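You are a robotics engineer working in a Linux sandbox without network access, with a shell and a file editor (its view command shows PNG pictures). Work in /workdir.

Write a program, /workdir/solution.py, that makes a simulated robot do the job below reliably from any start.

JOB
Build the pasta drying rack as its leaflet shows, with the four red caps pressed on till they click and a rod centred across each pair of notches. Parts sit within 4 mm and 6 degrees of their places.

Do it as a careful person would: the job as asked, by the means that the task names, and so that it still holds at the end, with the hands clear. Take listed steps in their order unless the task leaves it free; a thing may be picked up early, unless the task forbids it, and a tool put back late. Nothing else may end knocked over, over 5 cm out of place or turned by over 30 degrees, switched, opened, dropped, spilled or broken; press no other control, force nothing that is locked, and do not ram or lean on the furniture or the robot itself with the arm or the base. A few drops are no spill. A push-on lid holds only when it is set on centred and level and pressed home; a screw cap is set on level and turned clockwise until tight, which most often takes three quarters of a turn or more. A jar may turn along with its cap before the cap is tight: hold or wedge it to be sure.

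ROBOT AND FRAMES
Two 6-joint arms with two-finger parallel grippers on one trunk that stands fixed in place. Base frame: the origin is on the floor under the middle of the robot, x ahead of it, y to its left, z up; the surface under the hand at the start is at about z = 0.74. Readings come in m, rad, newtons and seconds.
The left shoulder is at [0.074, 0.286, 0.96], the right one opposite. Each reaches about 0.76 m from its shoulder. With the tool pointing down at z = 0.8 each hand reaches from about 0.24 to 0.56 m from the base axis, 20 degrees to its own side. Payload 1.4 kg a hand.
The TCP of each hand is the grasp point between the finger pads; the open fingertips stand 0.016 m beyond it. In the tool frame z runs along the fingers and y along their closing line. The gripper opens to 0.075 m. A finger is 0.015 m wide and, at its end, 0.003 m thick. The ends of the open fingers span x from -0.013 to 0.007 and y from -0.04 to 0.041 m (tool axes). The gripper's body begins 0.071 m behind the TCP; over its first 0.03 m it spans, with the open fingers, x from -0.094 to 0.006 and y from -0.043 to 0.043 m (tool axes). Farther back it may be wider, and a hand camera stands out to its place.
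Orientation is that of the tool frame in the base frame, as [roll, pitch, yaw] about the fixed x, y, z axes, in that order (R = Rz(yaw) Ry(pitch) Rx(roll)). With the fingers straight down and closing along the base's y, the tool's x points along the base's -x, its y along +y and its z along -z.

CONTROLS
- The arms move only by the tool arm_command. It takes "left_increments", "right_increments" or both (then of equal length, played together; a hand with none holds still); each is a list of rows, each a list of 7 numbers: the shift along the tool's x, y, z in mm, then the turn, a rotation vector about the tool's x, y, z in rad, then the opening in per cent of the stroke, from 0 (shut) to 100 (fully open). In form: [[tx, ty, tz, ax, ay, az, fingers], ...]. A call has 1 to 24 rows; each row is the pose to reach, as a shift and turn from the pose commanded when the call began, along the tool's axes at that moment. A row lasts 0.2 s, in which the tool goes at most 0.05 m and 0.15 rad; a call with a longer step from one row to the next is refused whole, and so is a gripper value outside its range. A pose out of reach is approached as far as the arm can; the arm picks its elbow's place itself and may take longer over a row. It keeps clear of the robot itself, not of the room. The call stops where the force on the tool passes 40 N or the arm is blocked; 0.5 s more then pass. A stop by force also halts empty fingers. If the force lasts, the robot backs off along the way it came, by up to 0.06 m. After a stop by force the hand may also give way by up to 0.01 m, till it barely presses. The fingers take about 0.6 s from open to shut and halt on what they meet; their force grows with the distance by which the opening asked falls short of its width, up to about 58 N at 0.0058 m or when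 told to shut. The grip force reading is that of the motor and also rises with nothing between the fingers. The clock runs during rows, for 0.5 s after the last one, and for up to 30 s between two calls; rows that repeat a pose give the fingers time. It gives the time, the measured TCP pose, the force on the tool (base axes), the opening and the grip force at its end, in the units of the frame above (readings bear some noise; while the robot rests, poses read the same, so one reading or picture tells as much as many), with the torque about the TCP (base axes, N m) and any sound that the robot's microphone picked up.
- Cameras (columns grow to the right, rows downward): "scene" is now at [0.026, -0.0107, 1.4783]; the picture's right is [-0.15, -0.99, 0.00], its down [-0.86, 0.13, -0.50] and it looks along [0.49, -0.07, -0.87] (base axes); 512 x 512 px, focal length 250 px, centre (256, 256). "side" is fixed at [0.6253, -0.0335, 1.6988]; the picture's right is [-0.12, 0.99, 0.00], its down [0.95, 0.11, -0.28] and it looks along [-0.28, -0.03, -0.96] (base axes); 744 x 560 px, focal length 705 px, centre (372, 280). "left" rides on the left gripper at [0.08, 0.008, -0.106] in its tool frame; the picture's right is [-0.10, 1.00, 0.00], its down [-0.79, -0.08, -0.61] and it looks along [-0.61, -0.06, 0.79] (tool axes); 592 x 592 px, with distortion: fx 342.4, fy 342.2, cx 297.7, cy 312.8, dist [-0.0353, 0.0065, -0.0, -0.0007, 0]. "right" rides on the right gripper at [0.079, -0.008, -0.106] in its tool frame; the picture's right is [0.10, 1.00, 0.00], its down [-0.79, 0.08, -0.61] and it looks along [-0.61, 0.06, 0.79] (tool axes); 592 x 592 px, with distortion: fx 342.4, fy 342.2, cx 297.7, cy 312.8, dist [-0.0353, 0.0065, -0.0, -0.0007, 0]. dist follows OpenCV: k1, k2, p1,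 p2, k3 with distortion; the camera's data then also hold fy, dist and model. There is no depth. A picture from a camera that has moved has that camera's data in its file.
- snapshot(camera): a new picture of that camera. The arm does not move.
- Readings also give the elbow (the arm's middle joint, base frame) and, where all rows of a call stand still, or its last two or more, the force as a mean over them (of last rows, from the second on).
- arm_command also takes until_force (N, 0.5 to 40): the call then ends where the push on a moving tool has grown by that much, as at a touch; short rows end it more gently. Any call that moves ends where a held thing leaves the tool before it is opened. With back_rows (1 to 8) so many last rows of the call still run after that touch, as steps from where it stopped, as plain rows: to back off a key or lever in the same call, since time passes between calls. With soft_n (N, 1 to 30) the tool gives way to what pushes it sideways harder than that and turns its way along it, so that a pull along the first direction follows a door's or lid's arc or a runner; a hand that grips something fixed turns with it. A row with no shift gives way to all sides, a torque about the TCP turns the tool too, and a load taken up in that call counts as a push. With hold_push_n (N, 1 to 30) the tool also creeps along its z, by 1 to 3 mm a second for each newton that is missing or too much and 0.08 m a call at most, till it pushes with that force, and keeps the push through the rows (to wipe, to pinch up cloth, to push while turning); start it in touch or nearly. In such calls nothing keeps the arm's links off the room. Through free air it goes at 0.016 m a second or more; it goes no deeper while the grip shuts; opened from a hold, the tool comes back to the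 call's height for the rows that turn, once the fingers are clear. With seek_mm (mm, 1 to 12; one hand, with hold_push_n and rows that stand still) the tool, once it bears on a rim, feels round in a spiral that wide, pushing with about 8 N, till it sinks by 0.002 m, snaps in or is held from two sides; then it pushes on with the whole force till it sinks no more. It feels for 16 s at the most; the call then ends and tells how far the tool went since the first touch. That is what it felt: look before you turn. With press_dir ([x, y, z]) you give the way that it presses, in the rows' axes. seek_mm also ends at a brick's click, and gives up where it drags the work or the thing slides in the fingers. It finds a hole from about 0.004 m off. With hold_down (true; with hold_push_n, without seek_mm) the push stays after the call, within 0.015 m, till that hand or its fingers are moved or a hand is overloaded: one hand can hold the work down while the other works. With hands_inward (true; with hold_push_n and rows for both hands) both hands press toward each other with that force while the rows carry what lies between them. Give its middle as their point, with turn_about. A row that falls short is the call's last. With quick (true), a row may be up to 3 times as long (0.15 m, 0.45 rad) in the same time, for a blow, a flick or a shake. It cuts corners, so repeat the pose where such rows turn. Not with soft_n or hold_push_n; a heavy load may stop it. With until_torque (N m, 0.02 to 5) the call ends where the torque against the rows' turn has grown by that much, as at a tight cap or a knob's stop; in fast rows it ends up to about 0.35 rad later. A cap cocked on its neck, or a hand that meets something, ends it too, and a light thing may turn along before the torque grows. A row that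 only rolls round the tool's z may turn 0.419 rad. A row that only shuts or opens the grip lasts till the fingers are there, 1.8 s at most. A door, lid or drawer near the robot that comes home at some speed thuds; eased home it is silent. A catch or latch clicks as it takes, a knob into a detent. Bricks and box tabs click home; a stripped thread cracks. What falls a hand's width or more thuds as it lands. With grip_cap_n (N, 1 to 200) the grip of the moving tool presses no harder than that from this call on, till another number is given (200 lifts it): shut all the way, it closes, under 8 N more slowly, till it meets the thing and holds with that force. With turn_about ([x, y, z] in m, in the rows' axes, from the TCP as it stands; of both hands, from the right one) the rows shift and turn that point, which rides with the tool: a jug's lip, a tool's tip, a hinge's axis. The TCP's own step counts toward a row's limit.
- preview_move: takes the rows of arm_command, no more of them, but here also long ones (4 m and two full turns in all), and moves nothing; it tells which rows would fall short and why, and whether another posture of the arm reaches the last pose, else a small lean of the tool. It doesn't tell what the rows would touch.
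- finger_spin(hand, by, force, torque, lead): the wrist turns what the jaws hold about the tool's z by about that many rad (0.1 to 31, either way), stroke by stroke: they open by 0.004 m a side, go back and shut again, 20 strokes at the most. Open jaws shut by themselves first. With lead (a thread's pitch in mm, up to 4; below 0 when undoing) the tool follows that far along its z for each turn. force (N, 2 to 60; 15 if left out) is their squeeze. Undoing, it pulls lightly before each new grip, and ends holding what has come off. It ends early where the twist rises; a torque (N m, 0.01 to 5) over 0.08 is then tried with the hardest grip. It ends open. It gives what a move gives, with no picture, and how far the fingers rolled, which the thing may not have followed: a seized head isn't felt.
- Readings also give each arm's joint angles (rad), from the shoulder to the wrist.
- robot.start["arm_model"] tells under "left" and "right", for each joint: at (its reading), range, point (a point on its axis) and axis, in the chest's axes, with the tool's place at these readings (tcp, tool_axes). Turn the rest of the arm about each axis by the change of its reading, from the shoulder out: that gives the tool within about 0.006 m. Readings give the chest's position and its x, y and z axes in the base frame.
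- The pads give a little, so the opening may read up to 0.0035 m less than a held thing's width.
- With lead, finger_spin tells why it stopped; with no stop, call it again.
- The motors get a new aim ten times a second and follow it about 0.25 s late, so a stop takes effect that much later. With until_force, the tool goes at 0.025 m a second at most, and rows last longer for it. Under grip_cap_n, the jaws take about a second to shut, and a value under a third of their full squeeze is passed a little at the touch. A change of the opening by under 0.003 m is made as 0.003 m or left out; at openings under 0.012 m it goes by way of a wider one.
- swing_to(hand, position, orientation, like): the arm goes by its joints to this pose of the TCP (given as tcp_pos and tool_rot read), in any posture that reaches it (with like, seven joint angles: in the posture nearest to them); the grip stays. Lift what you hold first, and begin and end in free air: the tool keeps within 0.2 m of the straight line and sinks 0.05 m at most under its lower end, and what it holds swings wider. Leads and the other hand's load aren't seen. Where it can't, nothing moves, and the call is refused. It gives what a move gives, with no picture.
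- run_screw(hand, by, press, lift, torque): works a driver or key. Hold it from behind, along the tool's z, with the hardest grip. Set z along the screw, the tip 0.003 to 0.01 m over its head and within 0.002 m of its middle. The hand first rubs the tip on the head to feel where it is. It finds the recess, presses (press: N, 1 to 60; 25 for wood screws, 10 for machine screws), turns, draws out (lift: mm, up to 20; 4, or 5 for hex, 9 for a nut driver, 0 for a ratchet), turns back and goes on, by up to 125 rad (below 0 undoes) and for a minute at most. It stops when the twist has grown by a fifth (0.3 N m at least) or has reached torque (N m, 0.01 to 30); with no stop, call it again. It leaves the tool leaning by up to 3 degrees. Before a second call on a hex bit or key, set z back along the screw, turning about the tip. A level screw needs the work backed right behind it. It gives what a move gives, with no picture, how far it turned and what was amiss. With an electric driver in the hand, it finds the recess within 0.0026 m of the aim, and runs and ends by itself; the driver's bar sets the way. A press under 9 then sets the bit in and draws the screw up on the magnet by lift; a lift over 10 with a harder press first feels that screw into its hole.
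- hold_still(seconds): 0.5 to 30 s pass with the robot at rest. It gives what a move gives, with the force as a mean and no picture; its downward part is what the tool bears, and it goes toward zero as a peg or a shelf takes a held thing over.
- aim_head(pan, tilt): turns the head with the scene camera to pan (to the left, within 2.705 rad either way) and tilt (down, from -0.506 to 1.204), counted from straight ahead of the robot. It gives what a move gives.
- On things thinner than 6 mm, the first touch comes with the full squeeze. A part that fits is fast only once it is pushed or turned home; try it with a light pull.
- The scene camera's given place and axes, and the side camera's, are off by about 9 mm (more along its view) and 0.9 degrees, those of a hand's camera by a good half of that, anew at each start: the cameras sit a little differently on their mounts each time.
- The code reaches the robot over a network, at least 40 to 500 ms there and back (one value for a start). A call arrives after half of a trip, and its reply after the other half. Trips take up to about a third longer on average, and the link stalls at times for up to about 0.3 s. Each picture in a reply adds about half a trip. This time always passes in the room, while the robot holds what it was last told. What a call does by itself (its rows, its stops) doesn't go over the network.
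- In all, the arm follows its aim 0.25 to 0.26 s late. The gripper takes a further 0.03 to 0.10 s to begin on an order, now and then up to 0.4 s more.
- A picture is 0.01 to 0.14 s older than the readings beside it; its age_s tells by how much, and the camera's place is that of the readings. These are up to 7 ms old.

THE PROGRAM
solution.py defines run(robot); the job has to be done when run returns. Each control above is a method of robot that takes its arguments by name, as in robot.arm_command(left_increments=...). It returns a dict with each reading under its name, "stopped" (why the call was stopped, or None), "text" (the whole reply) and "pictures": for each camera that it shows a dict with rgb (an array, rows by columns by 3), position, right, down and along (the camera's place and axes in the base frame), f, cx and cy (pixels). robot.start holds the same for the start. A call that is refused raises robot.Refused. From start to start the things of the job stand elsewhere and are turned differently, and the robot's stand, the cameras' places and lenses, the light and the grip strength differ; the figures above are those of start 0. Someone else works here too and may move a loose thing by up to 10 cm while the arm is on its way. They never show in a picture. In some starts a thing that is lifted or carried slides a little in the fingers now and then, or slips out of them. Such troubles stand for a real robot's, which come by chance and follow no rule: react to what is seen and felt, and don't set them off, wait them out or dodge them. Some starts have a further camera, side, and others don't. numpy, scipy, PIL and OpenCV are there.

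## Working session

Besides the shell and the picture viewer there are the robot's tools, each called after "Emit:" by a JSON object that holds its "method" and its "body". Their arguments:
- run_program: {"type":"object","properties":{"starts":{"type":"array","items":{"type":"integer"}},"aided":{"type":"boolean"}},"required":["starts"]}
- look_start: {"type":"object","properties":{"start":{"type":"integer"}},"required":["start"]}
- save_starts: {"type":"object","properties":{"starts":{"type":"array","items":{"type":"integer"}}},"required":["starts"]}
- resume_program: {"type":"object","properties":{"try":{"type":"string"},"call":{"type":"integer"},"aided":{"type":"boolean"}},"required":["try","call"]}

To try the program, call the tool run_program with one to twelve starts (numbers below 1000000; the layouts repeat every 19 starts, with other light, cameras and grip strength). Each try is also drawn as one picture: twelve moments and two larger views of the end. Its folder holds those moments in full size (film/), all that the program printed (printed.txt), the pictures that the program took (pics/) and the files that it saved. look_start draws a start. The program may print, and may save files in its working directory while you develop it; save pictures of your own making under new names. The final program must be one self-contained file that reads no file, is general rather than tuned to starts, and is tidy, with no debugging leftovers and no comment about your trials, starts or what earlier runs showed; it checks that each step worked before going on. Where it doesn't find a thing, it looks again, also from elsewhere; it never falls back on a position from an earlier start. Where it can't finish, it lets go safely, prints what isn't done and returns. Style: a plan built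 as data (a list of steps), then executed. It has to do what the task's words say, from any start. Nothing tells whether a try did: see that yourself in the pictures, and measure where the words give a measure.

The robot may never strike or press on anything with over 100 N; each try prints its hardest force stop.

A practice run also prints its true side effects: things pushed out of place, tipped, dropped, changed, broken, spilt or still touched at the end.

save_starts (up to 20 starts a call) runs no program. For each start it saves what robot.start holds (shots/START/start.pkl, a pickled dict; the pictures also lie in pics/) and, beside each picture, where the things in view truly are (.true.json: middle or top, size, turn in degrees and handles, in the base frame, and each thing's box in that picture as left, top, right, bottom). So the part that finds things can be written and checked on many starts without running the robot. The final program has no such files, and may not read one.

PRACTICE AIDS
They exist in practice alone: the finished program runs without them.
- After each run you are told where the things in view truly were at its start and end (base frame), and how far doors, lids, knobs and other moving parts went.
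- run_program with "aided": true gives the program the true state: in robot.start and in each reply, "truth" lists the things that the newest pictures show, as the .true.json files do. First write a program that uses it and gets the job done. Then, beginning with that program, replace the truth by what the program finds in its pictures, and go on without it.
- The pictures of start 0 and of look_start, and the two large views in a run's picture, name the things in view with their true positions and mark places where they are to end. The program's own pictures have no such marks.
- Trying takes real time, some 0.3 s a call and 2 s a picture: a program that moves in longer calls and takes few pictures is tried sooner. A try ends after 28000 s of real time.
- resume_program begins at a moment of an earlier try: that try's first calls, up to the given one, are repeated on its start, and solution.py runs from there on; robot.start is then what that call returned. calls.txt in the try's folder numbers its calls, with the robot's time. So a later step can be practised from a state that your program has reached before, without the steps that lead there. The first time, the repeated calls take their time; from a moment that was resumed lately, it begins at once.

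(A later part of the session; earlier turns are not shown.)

```bash
cd /workdir && cat src/i_handle.py
```

```text
# ---------------------------------------------------------------- taking parts and laying them down

# How far things may shift: on the table, in the closing fingers, in the shut fingers, and when they are let go.
NUDGE = np.array([0.004, 0.004, 1e-4, 1e-4, 1e-4, 0.03])
CLOSING = np.array([0.001, 0.002, 0.001, 0.015, 0.015, 0.02])
SLIDING = np.array([0.003, 0.0002, 0.004, 0.002, 0.06, 0.002])
RELEASE = np.array([0.002, 0.002, 0.002, 0.02, 0.02, 0.02])
PLAY = {'post': [0, 0, 0, 0.008, 0.008, 0], 'rail': [0.001, 0.001, 0, 0.008, 0, 0.008],
        'cap': [0.001, 0.001, 0, 0.008, 0.008, 0], 'rod': [0, 0.001, 0.001, 0.008, 0, 0]}


def about_pads(part, sigma):
    """Shifts and turns of a held part about the finger pads, in the part's own axes."""
    return adjoint(inverse(part.local) @ shift(*PADS)) * sigma


def note_held(arm, part):
    """Takes in that the fingers have shut on a part, and that their flat pads hold its axis midway between them."""
    arm.load, arm.clicked, part.origin = part, False, part.pose
    part.hand_over(arm.stance, np.zeros(6))
    part.loosen(about_pads(part, CLOSING))
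    for z in carry(inverse(part.local), PADS)[2] + np.array([-0.05, 0.05]):
        arm.world.belief.tie(part, z * UP, arm.stance, 0, [1, 5e-4, 1])


def tie_down(world, part, seat):
    """Takes in that a part's key points meet the things that bear it in a seat."""
    sigma = np.array([0.003 if part.kind is RODS else 3e-4, 3e-4, 3e-4])
    for name, point in seat.marks:
        mark = carry(world.seated[name].pose, point)
        key = min(HANDLING[part.kind.name].keys, key=lambda key: np.linalg.norm(carry(part.pose, key) - mark))
        world.belief.tie(part, key, world.seated[name], point, sigma)


def allow_play(world):
    """The rack is loosely jointed, and settles a little differently each time that it is touched."""
    seated = [part for part in world.parts if part.seat]
    for part in seated:
        part.loosen(PLAY[part.kind.name])
    for part in seated:
        tie_down(world, part, part.seat)


def see_rack(world, view, *others):
    """Follows the rack, which may have been nudged, in a view. Tells for each part in sight whether it is there."""
    def nudged():
        world.base.loosen(NUDGE)
        allow_play(world)

    parts = [*world.seated.values(), *others]
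    seen = world.track(view, parts, nudged)
    note('  rack', ''.join({None: '.', True: 'o', False: 'X'}[seen.get(p)] for p in parts))  #dev
    return seen


def see_swing(arm, view):
    """Tells whether a view shows the load swung down on the pads, and takes that in."""
    part, world, options = arm.load, arm.world, []
    for local in [part.local] + arm.swings():
        part.put(arm.stance, local, np.zeros(6))
        part.loosen(about_pads(part, SLIDING))
        options.append((world.agreement([view], part), local))
    note('  swings', [round(float(share), 2) for share, _ in options])  #dev
    share, local = max(options, key=lambda option: option[0])
    part.put(arm.stance, local if share > max(0.7, options[0][0] + 0.1) else options[0][1], np.zeros(6))
    part.loosen(about_pads(part, SLIDING))
    return world.track(view, [part]).get(part)


def see_load(arm, view):
    """Follows the load, which may have slid or swung down in the fingers, in a view."""
    part = arm.load
    if arm.emptied:
        raise Trouble(f'the {part.kind.name} has slipped out')
    down = np.r_[-UP @ part.pose[:3, :3], 0, 0, 0]
    drops = np.arange(0, 0.07 if part.kind is POSTS else 0.01, 0.012)
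    before = part.local  #dev
    seen = arm.world.track(view, [part], *(partial(part.loosen, about_pads(part, SLIDING), drop * down)
                                           for drop in drops)).get(part)
    if not seen and arm.swings():
        seen = see_swing(arm, view)
    note('  load', seen, mm(untwist(inverse(shift(*PADS)) @ part.local @ inverse(before) @ shift(*PADS))), 'opening', mm(arm.opening))  #dev
    return seen


def home_in(arm, look, goal, points, tolerance):
    """Creeps down to the pose goal(), looking after each step, till some points of the tool's frame are over their
    places within the tolerance. That is eased where the arm does not settle so finely."""
    for steps in range(20):
        look()
        miss = carry(arm.pose, points()) - carry(goal(), points())
        height, aside = miss[:, 2].min(), np.linalg.norm(miss[:, :2], axis=1).max()
        note('  miss', mm(miss))  #dev
        if aside < tolerance * max(1, steps / 5) and -0.0035 < height < 0.004:
            return
        arm.check_free()
        arm.steer(shift(z=max(height - 0.005, 0) if height > -0.002 else 0.008) @ goal(), points(), height > 0)
    raise Trouble(f'the {arm.hand} arm does not settle')


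def take_hold(arm, part, grip, spin):
    """Grips a part where it is. One that has been moved is given up, even a rail that lies whole notches off."""
    handling, world = handling_of(part), arm.world
    doubts = [partial(part.loosen, part.kind.sigma, notches * NOTCH_PITCH * np.eye(6)[1])
              for notches in ((0, -1, 1, -2, 2, -3, 3) if part.kind is RAILS else [0])]

    def grasp(height):
        return shift(z=height) @ part.pose @ turn(2, spin) @ grip

    def look(hidden_will_do=True):
        before, seen = part.pose, world.track(arm.picture(), [part], *doubts).get(part)
        note('  seen', seen, mm((part.pose - before)[:3, 3]))  #dev
        if not (seen or seen is None and hidden_will_do) or np.linalg.norm((part.pose - before)[:3, 3]) > 0.018:
            world.lose(part)
            raise Trouble(f'the {part.kind.name} is not where it was')

    arm.grip = handling.opening
    arm.travel(arm.readings_for(grasp(handling.wait)))
    look(False)
    arm.glide(grasp(handling.aim + 0.007))
    home_in(arm, look, lambda: grasp(handling.aim), lambda: [PADS], 0.0015)
    arm.steer(grasp(0.004), [PADS])
    arm.steer(grasp(0), [PADS])
    look()
    note('  at grasp', mm(arm.pose[:3, 3] - grasp(0)[:3, 3]))  #dev
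    if np.linalg.norm((arm.pose - grasp(0))[:3, 3]) > 0.008:
        raise Trouble(f'the fingers are not round the {part.kind.name}')
    arm.set_grip(0)
    note('  shut', mm(arm.opening), mm(arm.pose[:3, 3] - grasp(0)[:3, 3]))  #dev
    if abs(arm.opening - handling.width + 0.0015) > 0.002:
        world.lose(part)
        raise Trouble(f'the fingers shut to {arm.opening:.4f} m on the {part.kind.name}')
    note_held(arm, part)


def lift(arm):
    arm.rise(HANDLING[arm.load.kind.name].wait)
    see_load(arm, arm.picture())


def let_go(arm):
    """Opens the fingers and draws them up clear of the part that they held."""
    handling, arm.load = handling_of(arm.load), None
    arm.set_grip(handling.opening)
    arm.rise(handling.wait)


def release_at(arm, spot):
    """Carries the load to a spot and lets it go there."""
    part, world, handling = arm.load, arm.world, handling_of(arm.load)
    _, spin = best_spin(arm, Scene(world.pieces([part])), spot, inverse(part.local), handling, handling.wait)
    spot, in_hole = spot @ turn(2, spin), part.kind is POSTS and spot[2, 2] > 0.9
    hover = 0.008 + TENON * in_hole

    def goal(height):
        return shift(z=height) @ spot @ inverse(part.local)

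    def points():
        return carry(part.local, handling.keys)

    def look():
        view = arm.picture()
        see_rack(world, view)
        see_load(arm, view)

    arm.travel(arm.readings_for(goal(handling.wait)))
    look()
    arm.glide(goal(hover + 0.01))
    home_in(arm, look, lambda: goal(hover), points, 0.001 if in_hole else 0.003)
    arm.steer(goal(-0.002), points(), False)
    part.put(None, spot, part.kind.sigma)
    let_go(arm)


def lay_down(arm, spot):
    """Leaves the load on a spot, and looks whether it has stayed there."""
    part, world = arm.load, arm.world
    release_at(arm, spot)
    if not world.track(arm.picture(), [part]).get(part):
        world.lose(part)
        raise Trouble(f'the {part.kind.name} does not lie where it was put')
    truth_check(world, [part])  #dev


# ---------------------------------------------------------------- setting parts in their seats

HOVER = 0.005
SEAT_TOLERANCE = {'post': [0.005, 0.005, 0.003], 'rail': [0.005, 0.005, 0.003], 'cap': [0.005, 0.005, 0.0015],
                  'rod': [0.0026, 0.004, 0.003]}
PRESSES = (8, 14, 20, 26, 26)
# Where to try a part on its seat, along the camera's line of sight and across it.
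PECKS = 0.002 * np.array([(0, 0)] + sorted(itertools.product((0, -1, 1, -2, 2), (0, 1, -1)),
                                           key=lambda peck: np.hypot(peck[0], 1.2 * peck[1])))


def seat_pose(world, seat, height=0.0):
    """The pose of a part in its seat, or so high above it, by where the things that bear it stand now."""
    keys = np.array(HANDLING[seat.kind.name].keys)
    marks = np.array([carry(world.seated[name].pose, point + height * UP) for name, point in seat.marks])
    pose = world.base.pose @ seat.place
    have, want = pose[:3, :3] @ unit(keys[1] - keys[0]), unit(marks[1] - marks[0])
    pose = twist(np.r_[0, 0, 0, np.cross(have, want)]) @ pose
    return shift(*(marks - carry(pose, keys)).mean(0)) @ pose


def seat_misses(world, part, seat):
    """How far a part's key points are from their places in a seat, whichever way round it lies."""
    keys = HANDLING[part.kind.name].keys
    have, want = carry(part.pose, keys), carry(seat_pose(world, seat), keys)
    return min(have - want, have[::-1] - want, key=np.linalg.norm)


def has_entered(world, part, seat):
    misses = seat_misses(world, part, seat)
    return -0.01 < misses[:, 2].max() < HANDLING[seat.kind.name].depth - 0.005 and np.abs(misses[:, :2]).max() < 0.01


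def sits_right(world, part, seat):
    note('  left', mm(seat_misses(world, part, seat)))  #dev
    return (np.abs(seat_misses(world, part, seat)) < SEAT_TOLERANCE[seat.kind.name]).all()


def note_seated(world, part, seat):
    part.hand_over(world.base, np.zeros(6))
    part.seat, world.seated[seat.name] = seat, part
    tie_down(world, part, seat)
    truth_check(world, [part])  #dev


class Fitting:
    """An arm that sets its load into a seat."""

    def __init__(self, arm, seat):
        self.arm, self.seat, self.part, self.world = arm, seat, arm.load, arm.world
        self.handling, self.aside = handling_of(arm.load), np.eye(4)
        score, self.spin = best_spin(arm, Scene(self.world.pieces([self.part])), seat_pose(self.world, seat),
                                     inverse(self.part.local), self.handling, self.handling.depth + OVER_SEAT)
        if self.is_in():
            self.spin = heading((inverse(seat_pose(self.world, seat)) @ self.part.pose)[:2, 0])
        elif score == -np.inf:
            lay_down(arm, self.part.origin)
            raise Trouble(f'the {seat.kind.name} does not sit well enough in the fingers')

    def goal(self, height):
        """The tool's pose with the load so high above its seat."""
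        return self.aside @ seat_pose(self.world, self.seat, height) @ turn(2, self.spin) @ inverse(self.part.local)

    def ahead(self):
        """The level direction in which the camera looks."""
        return unit(self.goal(0)[:3, :3] @ [-1, 0, 1] * [1, 1, 0])

    def points(self):
        return carry(self.part.local, self.handling.keys)

    def misses(self):
        return seat_misses(self.world, self.part, self.seat)

    def height(self):
        return self.misses()[:, 2].max()

    def is_in(self):
        return has_entered(self.world, self.part, self.seat) or self.part.kind is CAPS and self.arm.clicked

    def look(self):
        view = self.arm.picture()
        seen = see_rack(self.world, view)
        see_load(self.arm, view)
        return seen

    def lower(self, height):
        self.arm.steer(self.goal(height), self.points(), False)

    def come_over(self):
        """Brings a load that may swing down in the fingers so high over its seat that it would not catch the rack."""
        arm, low = self.arm, self.goal(self.handling.depth + OVER_SEAT)
        poses = [shift(z=rise) @ low @ turn_about(PADS, 1, -tilt)
                 for rise in np.arange(0, 0.13, 0.02) for tilt in np.arange(0, 0.7, 0.15)]
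        postures = [q for q in map(arm.stance.readings_for, poses) if joint_room(q) > 0.08]
        if postures:
            arm.travel(max(postures, key=lambda q: len(arm.harmless_swings(q)) - 8 * joint_distance(q, postures[0])))
            note('  over', len(arm.harmless_swings(arm.q)), mm(arm.pose[:3, 3] - low[:3, 3]))  #dev
            see_swing(arm, arm.picture())

    def approach(self):
        """Brings the load over its seat, and makes sure of the rack: from farther back, if it is out of sight. Rails
        and rods count last for that, as they look much the same a notch farther on."""
        arm = self.arm
        allow_play(self.world)
        if self.part.kind is RODS:
            self.come_over()
        for back in (0.0, 0.07):
            arm.travel(arm.readings_for(shift(*-back * self.ahead()) @ self.goal(self.handling.depth + OVER_SEAT)))
            seen = self.look()
            if seen:
                break
        telling = [part for part in seen if part.kind not in (RAILS, RODS)] or seen
        if not seen or np.mean([seen[part] for part in telling]) < 0.5:
            self.world.lose(self.world.base)
            raise Trouble('the rack is not where it was')
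        if back:
            arm.travel(arm.readings_for(self.goal(self.handling.depth + OVER_SEAT)))

    def enter(self):
        """Tries the load on its seat, and round about it, till it goes in. If it won't, it is put back to be found
        and picked up afresh; a post is kept in hand, and the base is looked for again if nothing stands on it."""
        depth = self.handling.depth
        for peck in PECKS:
            self.aside = shift(*carry(turn(2, heading(self.ahead())), [*peck, 0]))
            self.arm.glide(self.goal(depth + HOVER + 0.011), 0.008)
            home_in(self.arm, self.look, lambda: self.goal(depth + HOVER), self.points, 0.0009)
            self.lower(max(depth - 0.01, self.handling.floor))
            self.look()
            note('  entered', mm(self.misses()))  #dev
            truth_check(self.world, [self.part])  #dev
            if self.is_in():
                return
            allow_play(self.world)
        self.arm.glide(self.goal(depth + OVER_SEAT), 0.008)
        if self.part.kind is not POSTS:
            lay_down(self.arm, self.part.origin)
            self.world.lose(self.part)
        elif len(self.world.seated) == 1:
            self.world.lose(self.world.base)
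        raise Trouble(f'the {self.seat.kind.name} does not go in')

    def sink(self):
        """Lowers the load by stages till it is home, or with a rod till it is centred just over the notches' floors."""
        floor = self.handling.floor
        for _ in range(6):
            if self.height() < floor + 0.003 and (self.part.kind is not RODS or abs(self.misses()[0, 0]) < 0.0012):
                return
            self.lower(max(self.height() - 0.012, floor))
            if self.height() < floor + 0.007:
                self.look()
            note('  sunk', mm(self.misses()))  #dev

    def press_on(self):
        """Presses the load straight down with growing force till it clicks."""
        arm = self.arm
        lead = np.clip(arm.aim - arm.q, *arm.lags)
        for force in PRESSES:
            if arm.clicked:
                break
            aim = arm.readings_for(self.goal(max(self.height() - 0.002, -0.001)))
            with suppress(Trouble):
                arm.command([aim + lead + arm.yield_to(force, self.part.pose[:3, 3])])
            note('  pressed', force, mm(arm.pose[:3, 3] - self.goal(0)[:3, 3]), Recorder.current.last[arm.hand + '_force'], [l for l in Recorder.current.last['text'].splitlines() if not l.startswith(('left', 'right', 'clock', 'chest', 'head'))])  #dev

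    def finish(self):
        """Brings the entered load home, lets go, and looks whether it has stayed in its seat."""
        arm, part, world = self.arm, self.part, self.world
        (self.press_on if part.kind is CAPS else self.sink)()
        clicked = part.kind is CAPS and arm.clicked
        if part.kind is not RODS:
            arm.relax()
        part.hand_over(world.base, RELEASE)
        let_go(arm)
        allow_play(world)
        if part.kind is RODS and self.is_in():
            tie_down(world, part, self.seat)
        if not see_rack(world, arm.picture(), part).get(part) and not clicked:
            world.lose(part)
            raise Trouble(f'the {part.kind.name} is not seen in its seat')
        if not sits_right(world, part, self.seat) and not clicked:
            raise Trouble(f'the {part.kind.name} does not sit right')
        note_seated(world, part, self.seat)
```

```bash
cd /workdir && cat src/g_grasp.py src/y_steps.py src/z_plan.py
```

```text
# ---------------------------------------------------------------- choosing a grasp

# How a kind of part is handled: the width between the fingers and the opening to come with; its grips (the tool's
# pose in the part's axes) and the turns about its z that leave it the same; how far above the grasp the hand waits,
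# clear of all, and how far it aims from; how deep the part sinks into its seat, how far down it is brought, and the
# points that must meet the seat.
Handling = namedtuple('Handling', 'width opening grips spins wait aim depth floor keys')
TILTS = np.radians(np.arange(-28, 53, 4))
ALL_ROUND = np.radians(np.arange(0, 360, 10))


def fingers_down_to(height, tilt, x=0.0):
    """The tilted tool whose lowest fingertip corner is at a height, with the middle of the pads' ends over x."""
    pose = hand_pose((0, 0, 0), 0, tilt)
    return shift(x - carry(pose, [-0.003, 0, 0.008])[0], 0, height - carry(pose, FINGERS[1].skin)[:, 2].min()) @ pose


HANDLING = {
    'post': Handling(2 * POST_RADIUS, 0.036,
                     [fingers_down_to(POST_BODY - drop, tilt) for tilt in TILTS for drop in (0.028, 0.036)],
                     ALL_ROUND, 0.075, 0.012, TENON, -0.002, [[0, 0, -TENON], [0, 0, 0.02]]),
    'rail': Handling(NOTCH_PITCH - NOTCH_WIDTH, 0.027, [fingers_down_to(NOTCH_FLOOR + 0.001, tilt) for tilt in TILTS],
                     [0.0], 0.045, 0.014, PIN, -0.002, [[0, -HOLE_Y, 0], [0, HOLE_Y, 0]]),
    'cap': Handling(2 * CAP_RADIUS, 0.04, [fingers_down_to(z, tilt) for tilt in TILTS for z in (0.005, 0.01)],
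                    ALL_ROUND, 0.05, 0.012, PIN - RAIL_HEIGHT, 0.002, [[0, 0, 0], [0, 0, 0.01]]),
    'rod': Handling(2 * ROD_RADIUS, 0.022,
                    [turn(1, -np.pi / 2) @ fingers_down_to(-0.009, tilt, x) for tilt in TILTS for x in (-0.02, -0.079)],
                    ALL_ROUND, 0.045, 0.018, RAIL_HEIGHT - NOTCH_FLOOR, 0.002, [[0, 0, -HOLE_X], [0, 0, HOLE_X]]),
}


def flat_grips(heights, depths, angles):
    """Grips at some heights of a round part that lies tipped by an angle, the fingertips so deep beyond its axis."""
    return [shift(z=height) @ turn(1, -angle) @ fingers_down_to(-depth, tilt)
            for height, depth, angle, tilt in itertools.product(heights, depths, angles, TILTS)]


# A part that has fallen is taken with the fingers less far apart, and by other grips if it lies flat.
FLAT_GRIPS = {'post': flat_grips((0.02, 0.06, 0.1), (0.0065, 0.003), (QUARTER, -QUARTER)),
              'rail': [fingers_down_to(NOTCH_FLOOR + 0.001, tilt + side * QUARTER, -side * 0.003)
                       for side in (-1, 1) for tilt in TILTS if side * tilt <= 0],
              'cap': flat_grips((0.011, 0.014), [0.0075], (QUARTER, -QUARTER, UPTURNED, -UPTURNED)),
              'rod': flat_grips((0.02, -0.02, -0.079), [0.004], [QUARTER])}
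FALLEN = {name: handling._replace(opening=min(handling.opening, handling.width + 0.01), grips=FLAT_GRIPS[name])
          for name, handling in HANDLING.items()}
Choice = namedtuple('Choice', 'score arm part grip spin')
AWKWARD, OVER_SEAT = -1.7, 0.022


def handling_of(part):
    return (FALLEN if part.fallen else HANDLING)[part.kind.name]


def best_spin(arm, scene, pose, grip, handling, rise, extra=SIGHT_LINE):
    """The score and turn with which the hand best holds a part at a pose, sees it, and rises from there."""
    options, best = [], (-np.inf, 0.0)
    for spin in handling.spins:
        tool = pose @ turn(2, spin) @ grip
        if tool[2, 2] > 0.05 or joint_room(joints_for(arm.hand, tool)) < -0.1:
            continue
        low, high = (arm.stance.readings_for(shift(z=z) @ tool) for z in (0, rise))
        room = min(joint_room(low), joint_room(high))
        if room > 0.03:
            strain = 1.5 * (1 + tool[2, 2]) + 0.8 * tool[2, 1] ** 2 + 0.5 * max(tool[2, 0], 0) + 0.04 * low[5] ** 2
            options.append((-np.exp(-room / 0.12) - strain, spin, low, high))
    for score, spin, low, high in sorted(options, key=lambda option: -option[0]):
        gaps, risk, way = np.ones(2), 0.0, list(np.linspace(high, low, int(rise / 0.03) + 2))
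        while way and score - risk > best[0]:
            gaps = np.minimum(gaps, arm.gaps(scene, way.pop(), handling.opening, extra))
            risk = np.exp(-gaps / 0.004) @ [1, 2] if gaps.min() > 0 else np.inf
        if score - risk > best[0]:
            best = score - risk, spin
    return best


def holds(world, pieces, kind, pose, rise=None):
    """The scores and the turns of holding a part at a pose among pieces, for each arm and each grip."""
    handling, scene = HANDLING[kind.name], Scene(pieces)
    return np.moveaxis([[best_spin(arm, scene, pose, grip, handling, rise or handling.wait) for grip in handling.grips]
                        for arm in world.arms.values()], 2, 0)


def choose_grasp(world, part, here, there):
    """The best arm and grip, given the holds where a part is and their scores where it is to go."""
    scores = here[0] + there
    arm, grip = np.unravel_index(scores.argmax(), scores.shape)
    return Choice(scores[arm, grip], list(world.arms.values())[arm], part, HANDLING[part.kind.name].grips[grip],
                  here[1][arm, grip])


def free_spots(world, pieces, kind):
    """At each of some distances before the base, the roomiest pose on the stretch of table where the parts lay."""
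    scene, spots = Scene([piece for piece in pieces if piece[0] is not TABLE]), []
    for x in np.arange(-0.101, 0.24 - world.base.pose[0, 3], -0.6 * kind.border):
        options = [(0.009, None)]
        for y in sorted(np.arange(-0.26, 0.1, 0.01), key=lambda y: abs(y + 0.02)):
            pose = world.base.pose @ shift(x, y, -BASE_HEIGHT)
            if world.has_room(kind.shape, pose):
                gap = scene.gap(carry(pose, kind.shape.skin), 0.02 if kind is RAILS else 0.04)
                options.append((round(gap, 3), pose))
        spots.append(max(options, key=lambda option: option[0])[1])
    return [spot for spot in spots if spot is not None]


def choose_layover(world, part, spots, now, later, there):
    """A grasp that brings a part to one of the spots among the pieces now, such that a second grasp can take it on
    from among the later ones. Failing that, the spot is the one farthest from the trunk."""
    here, options = holds(world, now + [(part.shape, part.pose)], part.kind, part.pose), [(-np.inf, None, None)]
    for spot in spots:
        choice = choose_grasp(world, part, here, holds(world, now, part.kind, spot)[0])
        if choice.score > -np.inf:
            second = (there + holds(world, later + [(part.shape, spot)], part.kind, spot)[0]).max()
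            options.append((choice.score + max(second, 12 * (spot[0, 3] - 1)), choice, spot))
    return max(options, key=lambda option: option[0])


def flat_holds(world, part, pose):
    """The ways to take a fallen part from a pose. A grip counts the less, the less of the pads lies on the part."""
    handling, scene = FALLEN[part.kind.name], Scene(world.pieces([part]) + [(part.shape, pose)])
    for arm, grip in itertools.product(world.arms.values(), handling.grips):
        score, spin = best_spin(arm, scene, pose, grip, handling, handling.wait)
        if score > -np.inf:
            yield Choice(score - 150 * abs(carry(grip, [-0.003, 0, 0.008])[0]), arm, part, grip, spin)


def choose_flat_grasp(world, part, pose, goal):
    """The best arm and grip to take a fallen part from a pose to a goal in the rack."""
    handling, scene = FALLEN[part.kind.name], Scene(world.pieces([part]))
    best = Choice(-np.inf, None, part, None, 0.0)
    for choice in sorted(flat_holds(world, part, pose), key=lambda choice: -choice.score):
        if choice.score > best.score:
            there, _ = best_spin(choice.arm, scene, goal, choice.grip, handling, handling.depth + OVER_SEAT)
            best = max(best, choice._replace(score=choice.score + there), key=lambda option: option.score)
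    return best


def choose_turnover(world, part, goal):
    """A grasp of a fallen part and a pose to let it go in, from which it settles upright or better placed for its
    goal. Gives None where no such move is worth its while."""
    handling, scene, shape = FALLEN[part.kind.name], Scene(world.pieces([part])), part.shape
    stands, random, options = part.kind in (RAILS, CAPS), np.random.default_rng(world.searches), []

    def promise(pose):
        return max(choose_flat_grasp(world, part, pose, goal).score, -9) + 6 * stands * pose[2, 2]

    leans = np.radians([22, 70, 90] if stands else [90])
    pairs = [(choice, lean) for choice in flat_holds(world, part, part.pose) for lean in np.r_[leans, -leans]
             if -0.46 < (turn(1, lean) @ choice.grip)[0, 2] < 0.73 and (turn(1, lean) @ choice.grip)[2, 2] < 0]
    base = world.base.pose
    spots = [base @ shift(x, y, -BASE_HEIGHT) for x in np.arange(-0.101, 0.25 - base[0, 3], -0.015)
             for y in np.arange(-0.2, 0.15, 0.04)] + [base] * 10
    for number in random.permutation(len(pairs) * len(spots))[:600]:
        (choice, lean), spot = pairs[number % len(pairs)], spots[number // len(pairs)]
        held, settled = shape.resting(lean), shape.resting(np.round(lean / QUARTER) * QUARTER)
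        skin = carry(inverse(choice.grip), shape.skin[carry(held, shape.skin)[:, 2] > 0.008])
        score, spin = best_spin(choice.arm, scene, spot, held @ choice.grip, handling, handling.wait, skin)
        held, settled = spot @ turn(2, spin) @ held, spot @ turn(2, spin) @ settled
        if score > -np.inf and world.has_room(shape, settled):
            options.append((choice.score + score, choice, held, settled))
    options.sort(key=lambda option: -option[0] - 6 * stands * option[3][2, 2])
    options = [(promise(part.pose), None, None)] + [
        (score + promise(settled), choice, held) for score, choice, held, settled in options[:6]]
    note('  turnover', len(pairs), [round(option[0], 1) for option in options])  #dev
    return max(options, key=lambda option: option[0])[1:]

# ---------------------------------------------------------------- the steps

# A seat has its part's pose on the base and, for each key point of the part, the thing and the point that it meets.
Seat = namedtuple('Seat', 'name kind place marks')
CORNER_NAMES = dict(zip(('far left', 'far right', 'near left', 'near right'), CORNERS))
SEATS = (
    [Seat(f'{name} post', POSTS, shift(x, y), [('base', [x, y, z]) for z in (-TENON, 0.02)])
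     for name, (x, y) in CORNER_NAMES.items()]
    + [Seat(f'{row} rail', RAILS, shift(x, 0, POST_BODY),
            [(f'{row} {end} post', [0, 0, POST_BODY]) for end in ('right', 'left')])
       for row, x in (('far', HOLE_X), ('near', -HOLE_X))]
    + [Seat(f'{name} cap', CAPS, shift(x, y, POST_BODY + RAIL_HEIGHT),
            [(f'{name} post', [0, 0, POST_BODY + RAIL_HEIGHT + z]) for z in (0, 0.01)])
       for name, (x, y) in CORNER_NAMES.items()]
    + [Seat(f'rod {number}', RODS, shift(0, y, POST_BODY + NOTCH_FLOOR + ROD_RADIUS) @ turn(1, np.pi / 2),
            [(f'{row} rail', [0, y, NOTCH_FLOOR + ROD_RADIUS]) for row in ('near', 'far')])
       for number, y in enumerate(NOTCHES, 1)])


def seats_for(kind):
    return [seat for seat in SEATS if seat.kind is kind]


def loose(world, kind):
    return [part for part in world.all(kind) if not part.seat]


def on_rack(world, part):
    x, y, z = carry(inverse(world.base.pose), part.pose[:3, 3])
    return abs(x) < 0.1 and abs(y) < 0.14 and (z > 0.1 or part.kind is POSTS)


def seat_holds(world, pieces, seat):
    """How much worse than the best one each arm and grip is for a seat."""
    rise = HANDLING[seat.kind.name].depth + OVER_SEAT
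    scores = holds(world, pieces, seat.kind, world.base.pose @ seat.place, rise)[0]
    return scores - max(scores.max(), -9)


def foresee(world, seat, without):
    """The pieces that will stand about when it comes to a seat, but for the rails that lie loose now."""
    filled = itertools.takewhile(lambda other: other is not seat and other.kind is not CAPS, SEATS)
    return world.pieces(world.all(POSTS) + world.all(RAILS) + [without]) + [
        (other.kind.shape, world.base.pose @ other.place) for other in filled]


def within_reach(world, part, later, there, rise=None):
    here = holds(world, later + [(part.shape, part.pose)], part.kind, part.pose, rise)
    return choose_grasp(world, part, here, there).score > AWKWARD


def lay_over(world, part, later, there, spots=None):
    """Moves a part to a spot from which it is more easily taken on. Tells whether there was such a spot."""
    now = world.pieces([part])
    _, choice, spot = choose_layover(world, part, spots or free_spots(world, now, part.kind), now, later, there)
    if not choice or np.linalg.norm((spot - part.pose)[:3, 3]) < 0.01:
        return False
    note(' layover', describe(choice), mm(spot[:3, 3]))  #dev
    take_hold(*choice[1:])
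    lift(choice.arm)
    lay_down(choice.arm, spot)
    return True


def turn_over(world, part):
    """Stands a fallen rail or cap up again, or brings a fallen post or rod within reach if it is not."""
    seat = next(seat for seat in seats_for(part.kind) if seat.name not in world.seated)
    for _ in range(3):
        if part.kind in (RAILS, CAPS) and part.pose[2, 2] > 0.9:
            return
        choice, spot = choose_turnover(world, part, world.base.pose @ seat.place)
        if not choice:
            return
        note(' turn over', describe(choice), mm(untwist(spot)))  #dev
        take_hold(*choice[1:])
        lift(choice.arm)
        release_at(choice.arm, spot)
        world.lose(part)
        search(world, part)


def put_back(world):
    for arm in world.arms.values():
        if arm.load:
            lay_down(arm, arm.load.origin)


def clear_caps(world):
    """Fetches the caps that the rack would stand in the way of."""
    put_back(world)
    seat = seats_for(CAPS)[-1]
    for cap in loose(world, CAPS):
        later = foresee(world, seat, cap)
        there = seat_holds(world, later, seat)
        if not within_reach(world, cap, later, there, 0.15):
            lay_over(world, cap, later, there)


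def clear_rails(world):
    """Moves the rails out from under the trunk, if the posts would stand in the way of doing that later."""
    put_back(world)
    first, second = sorted(loose(world, RAILS), key=lambda rail: -rail.pose[0, 3])
    laters = [foresee(world, seat, None) for seat in seats_for(RAILS)]
    far, near = ((later, seat_holds(world, later, seat)) for later, seat in zip(laters, seats_for(RAILS)))
    if within_reach(world, first, *far) and (within_reach(world, second, *near) or choose_layover(
            world, second, free_spots(world, laters[1], RAILS), laters[1], *near)[0] > 2 * AWKWARD):
        return
    if first.pose[2, 3] < TABLE_Z + BASE_HEIGHT / 2:
        lay_over(world, first, *far, [world.base.pose @ shift(x) for x in (0, -0.015)])
    for _ in range(3):
        if within_reach(world, second, *near) or not lay_over(world, second, *near):
            break


def choose_part(world, seat):
    """The best grasp of a loose part for a seat. One that lies on the rack comes first, one out of reach is moved."""
    for _ in range(3):
        pieces, parts = world.pieces(), loose(world, seat.kind)
        astray = [part for part in parts if on_rack(world, part)]
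        astray = [part for part in astray if has_entered(world, part, seat)] or astray
        parts, there = astray or parts, seat_holds(world, world.pieces(astray), seat)
        choices = [choose_grasp(world, part, holds(world, pieces, part.kind, part.pose), there) for part in parts]
        choices += [choose_flat_grasp(world, choice.part, choice.part.pose, world.base.pose @ seat.place)
                    for choice in choices if choice.part.fallen and choice.score == -np.inf]
        choices.sort(key=lambda choice: -choice.score - 5 * choice.part.fallen)
        if choices[0].score > AWKWARD or seat.kind not in (RAILS, CAPS) or not any(
                lay_over(world, choice.part, world.pieces([choice.part]), there)
                for choice in choices if choice.score < AWKWARD):
            break
    if choices[0].score == -np.inf:
        raise Trouble(f'no arm can bring a {seat.kind.name} there')
    note(' choice', describe(choices[0]))  #dev
    return choices[0]


def fit_part(world, seat):
    """Sets a part in a seat: the one in hand, the one that is there already, or the handiest loose one."""
    if seat.name in world.seated:
        return
    for part in loose(world, seat.kind):
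        if not part.parent or part.parent is world.base:
            if has_entered(world, part, seat) and sits_right(world, part, seat):
                return note_seated(world, part, seat)
    arm = next((arm for arm in world.arms.values() if arm.load), None)
    if not arm:
        _, arm, part, grip, spin = choose_part(world, seat)
        take_hold(arm, part, grip, spin)
        if not has_entered(world, part, seat):
            lift(arm)
    fitting = Fitting(arm, seat)
    if not fitting.is_in():
        fitting.approach()
        fitting.enter()
    fitting.finish()


def check_rack(world):
    """Looks the caps and rods over from several sides, after fitting again those that an earlier look found amiss."""
    seats = seats_for(CAPS) + seats_for(RODS)
    for seat in seats:
        fit_part(world, seat)
    views = [view for arm in world.arms.values() for view in look_at(arm, [(world.base.pose[:2, 3], 2)])]
    allow_play(world)
    for view in views:
        see_rack(world, view)
    for seat in seats:
        part = world.seated[seat.name]
        seen = world.agreement(views, part) > 0.4
        note('  check', seat.name, world.agreement(views, part), mm(seat_misses(world, part, seat)))  #dev
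        if not seen or part.kind is RODS and not sits_right(world, part, seat):
            world.seated.pop(seat.name).seat = None
        if not seen:
            world.lose(part)
    truth_check(world)  #dev
    amiss = [seat.name for seat in seats if seat.name not in world.seated]
    if amiss:
        raise Trouble(f'not in place: {", ".join(amiss)}')


def withdraw(world):
    """Puts down what the hands hold and takes them out of the way."""
    put_back(world)
    for arm in world.arms.values():
        arm.rest()

# ---------------------------------------------------------------- the plan

Step = namedtuple('Step', 'text action arguments attempts')


def make_plan():
    return [Step('find the parts', survey, (), 3),
            Step('bring the caps within reach', clear_caps, (), 4),
            Step('bring the rails within reach', clear_rails, (), 4),
            *(Step(f'fit the {seat.name}', fit_part, (seat,), 6) for seat in SEATS),
            Step('check the rack', check_rack, (), 4),
            Step('take the hands away', withdraw, (), 3)]


def wake(robot):
    """The world with both arms in it, each lifted a little and told where it is."""
    world = World()
    world.arms = {hand: Arm(robot, world, hand) for hand in SIDE}
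    for arm in world.arms.values():
        arm.swing(arm.q - [0, 0.2, 0, 0, 0, 0])
    return world


def recover(world):
    """After trouble: sees what the hands still hold, draws the empty ones up, finds what is lost and turns over what
    has fallen."""
    for arm in world.arms.values():
        if arm.emptied:
            world.lose(arm.load)
            arm.load.fallen, arm.load = True, None
        if arm.load:
            see_load(arm, arm.picture())
        elif not arm.resting:
            arm.draw_up()
    while world.lost:
        search(world, world.lost[0])
    for part in list(world.parts):
        if part.fallen and not part.seat and not any(arm.load for arm in world.arms.values()):
            turn_over(world, part)


def carry_out(robot, world, step):
    for arm in world.arms.values():
        arm.snags.clear()
    for attempt in range(step.attempts):
        try:
            if attempt:
                recover(world)
            step.action(world, *step.arguments)
            return True
        except (Trouble, robot.Refused) as trouble:
            print(f'{step.text}: {trouble}')
            note('TROUBLE', step.text, trouble)  #dev
    return False


def run(robot):
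    robot = Recorder(robot)  #dev
    plan = make_plan()
    world = wake(robot) if not RESUME else None
    for number, step in enumerate(plan):
        if RESUME and number < RESUME[1]: continue  #dev
        world = checkpoint(robot, world, number, step)  #dev
        if not carry_out(robot, world, step):
            print('Not done:', '; '.join(left.text for left in plan[number:]))
            world.lost.clear()
            carry_out(robot, world, plan[-1])
            break
    checkpoint(robot, world, len(plan), None)  #dev
```

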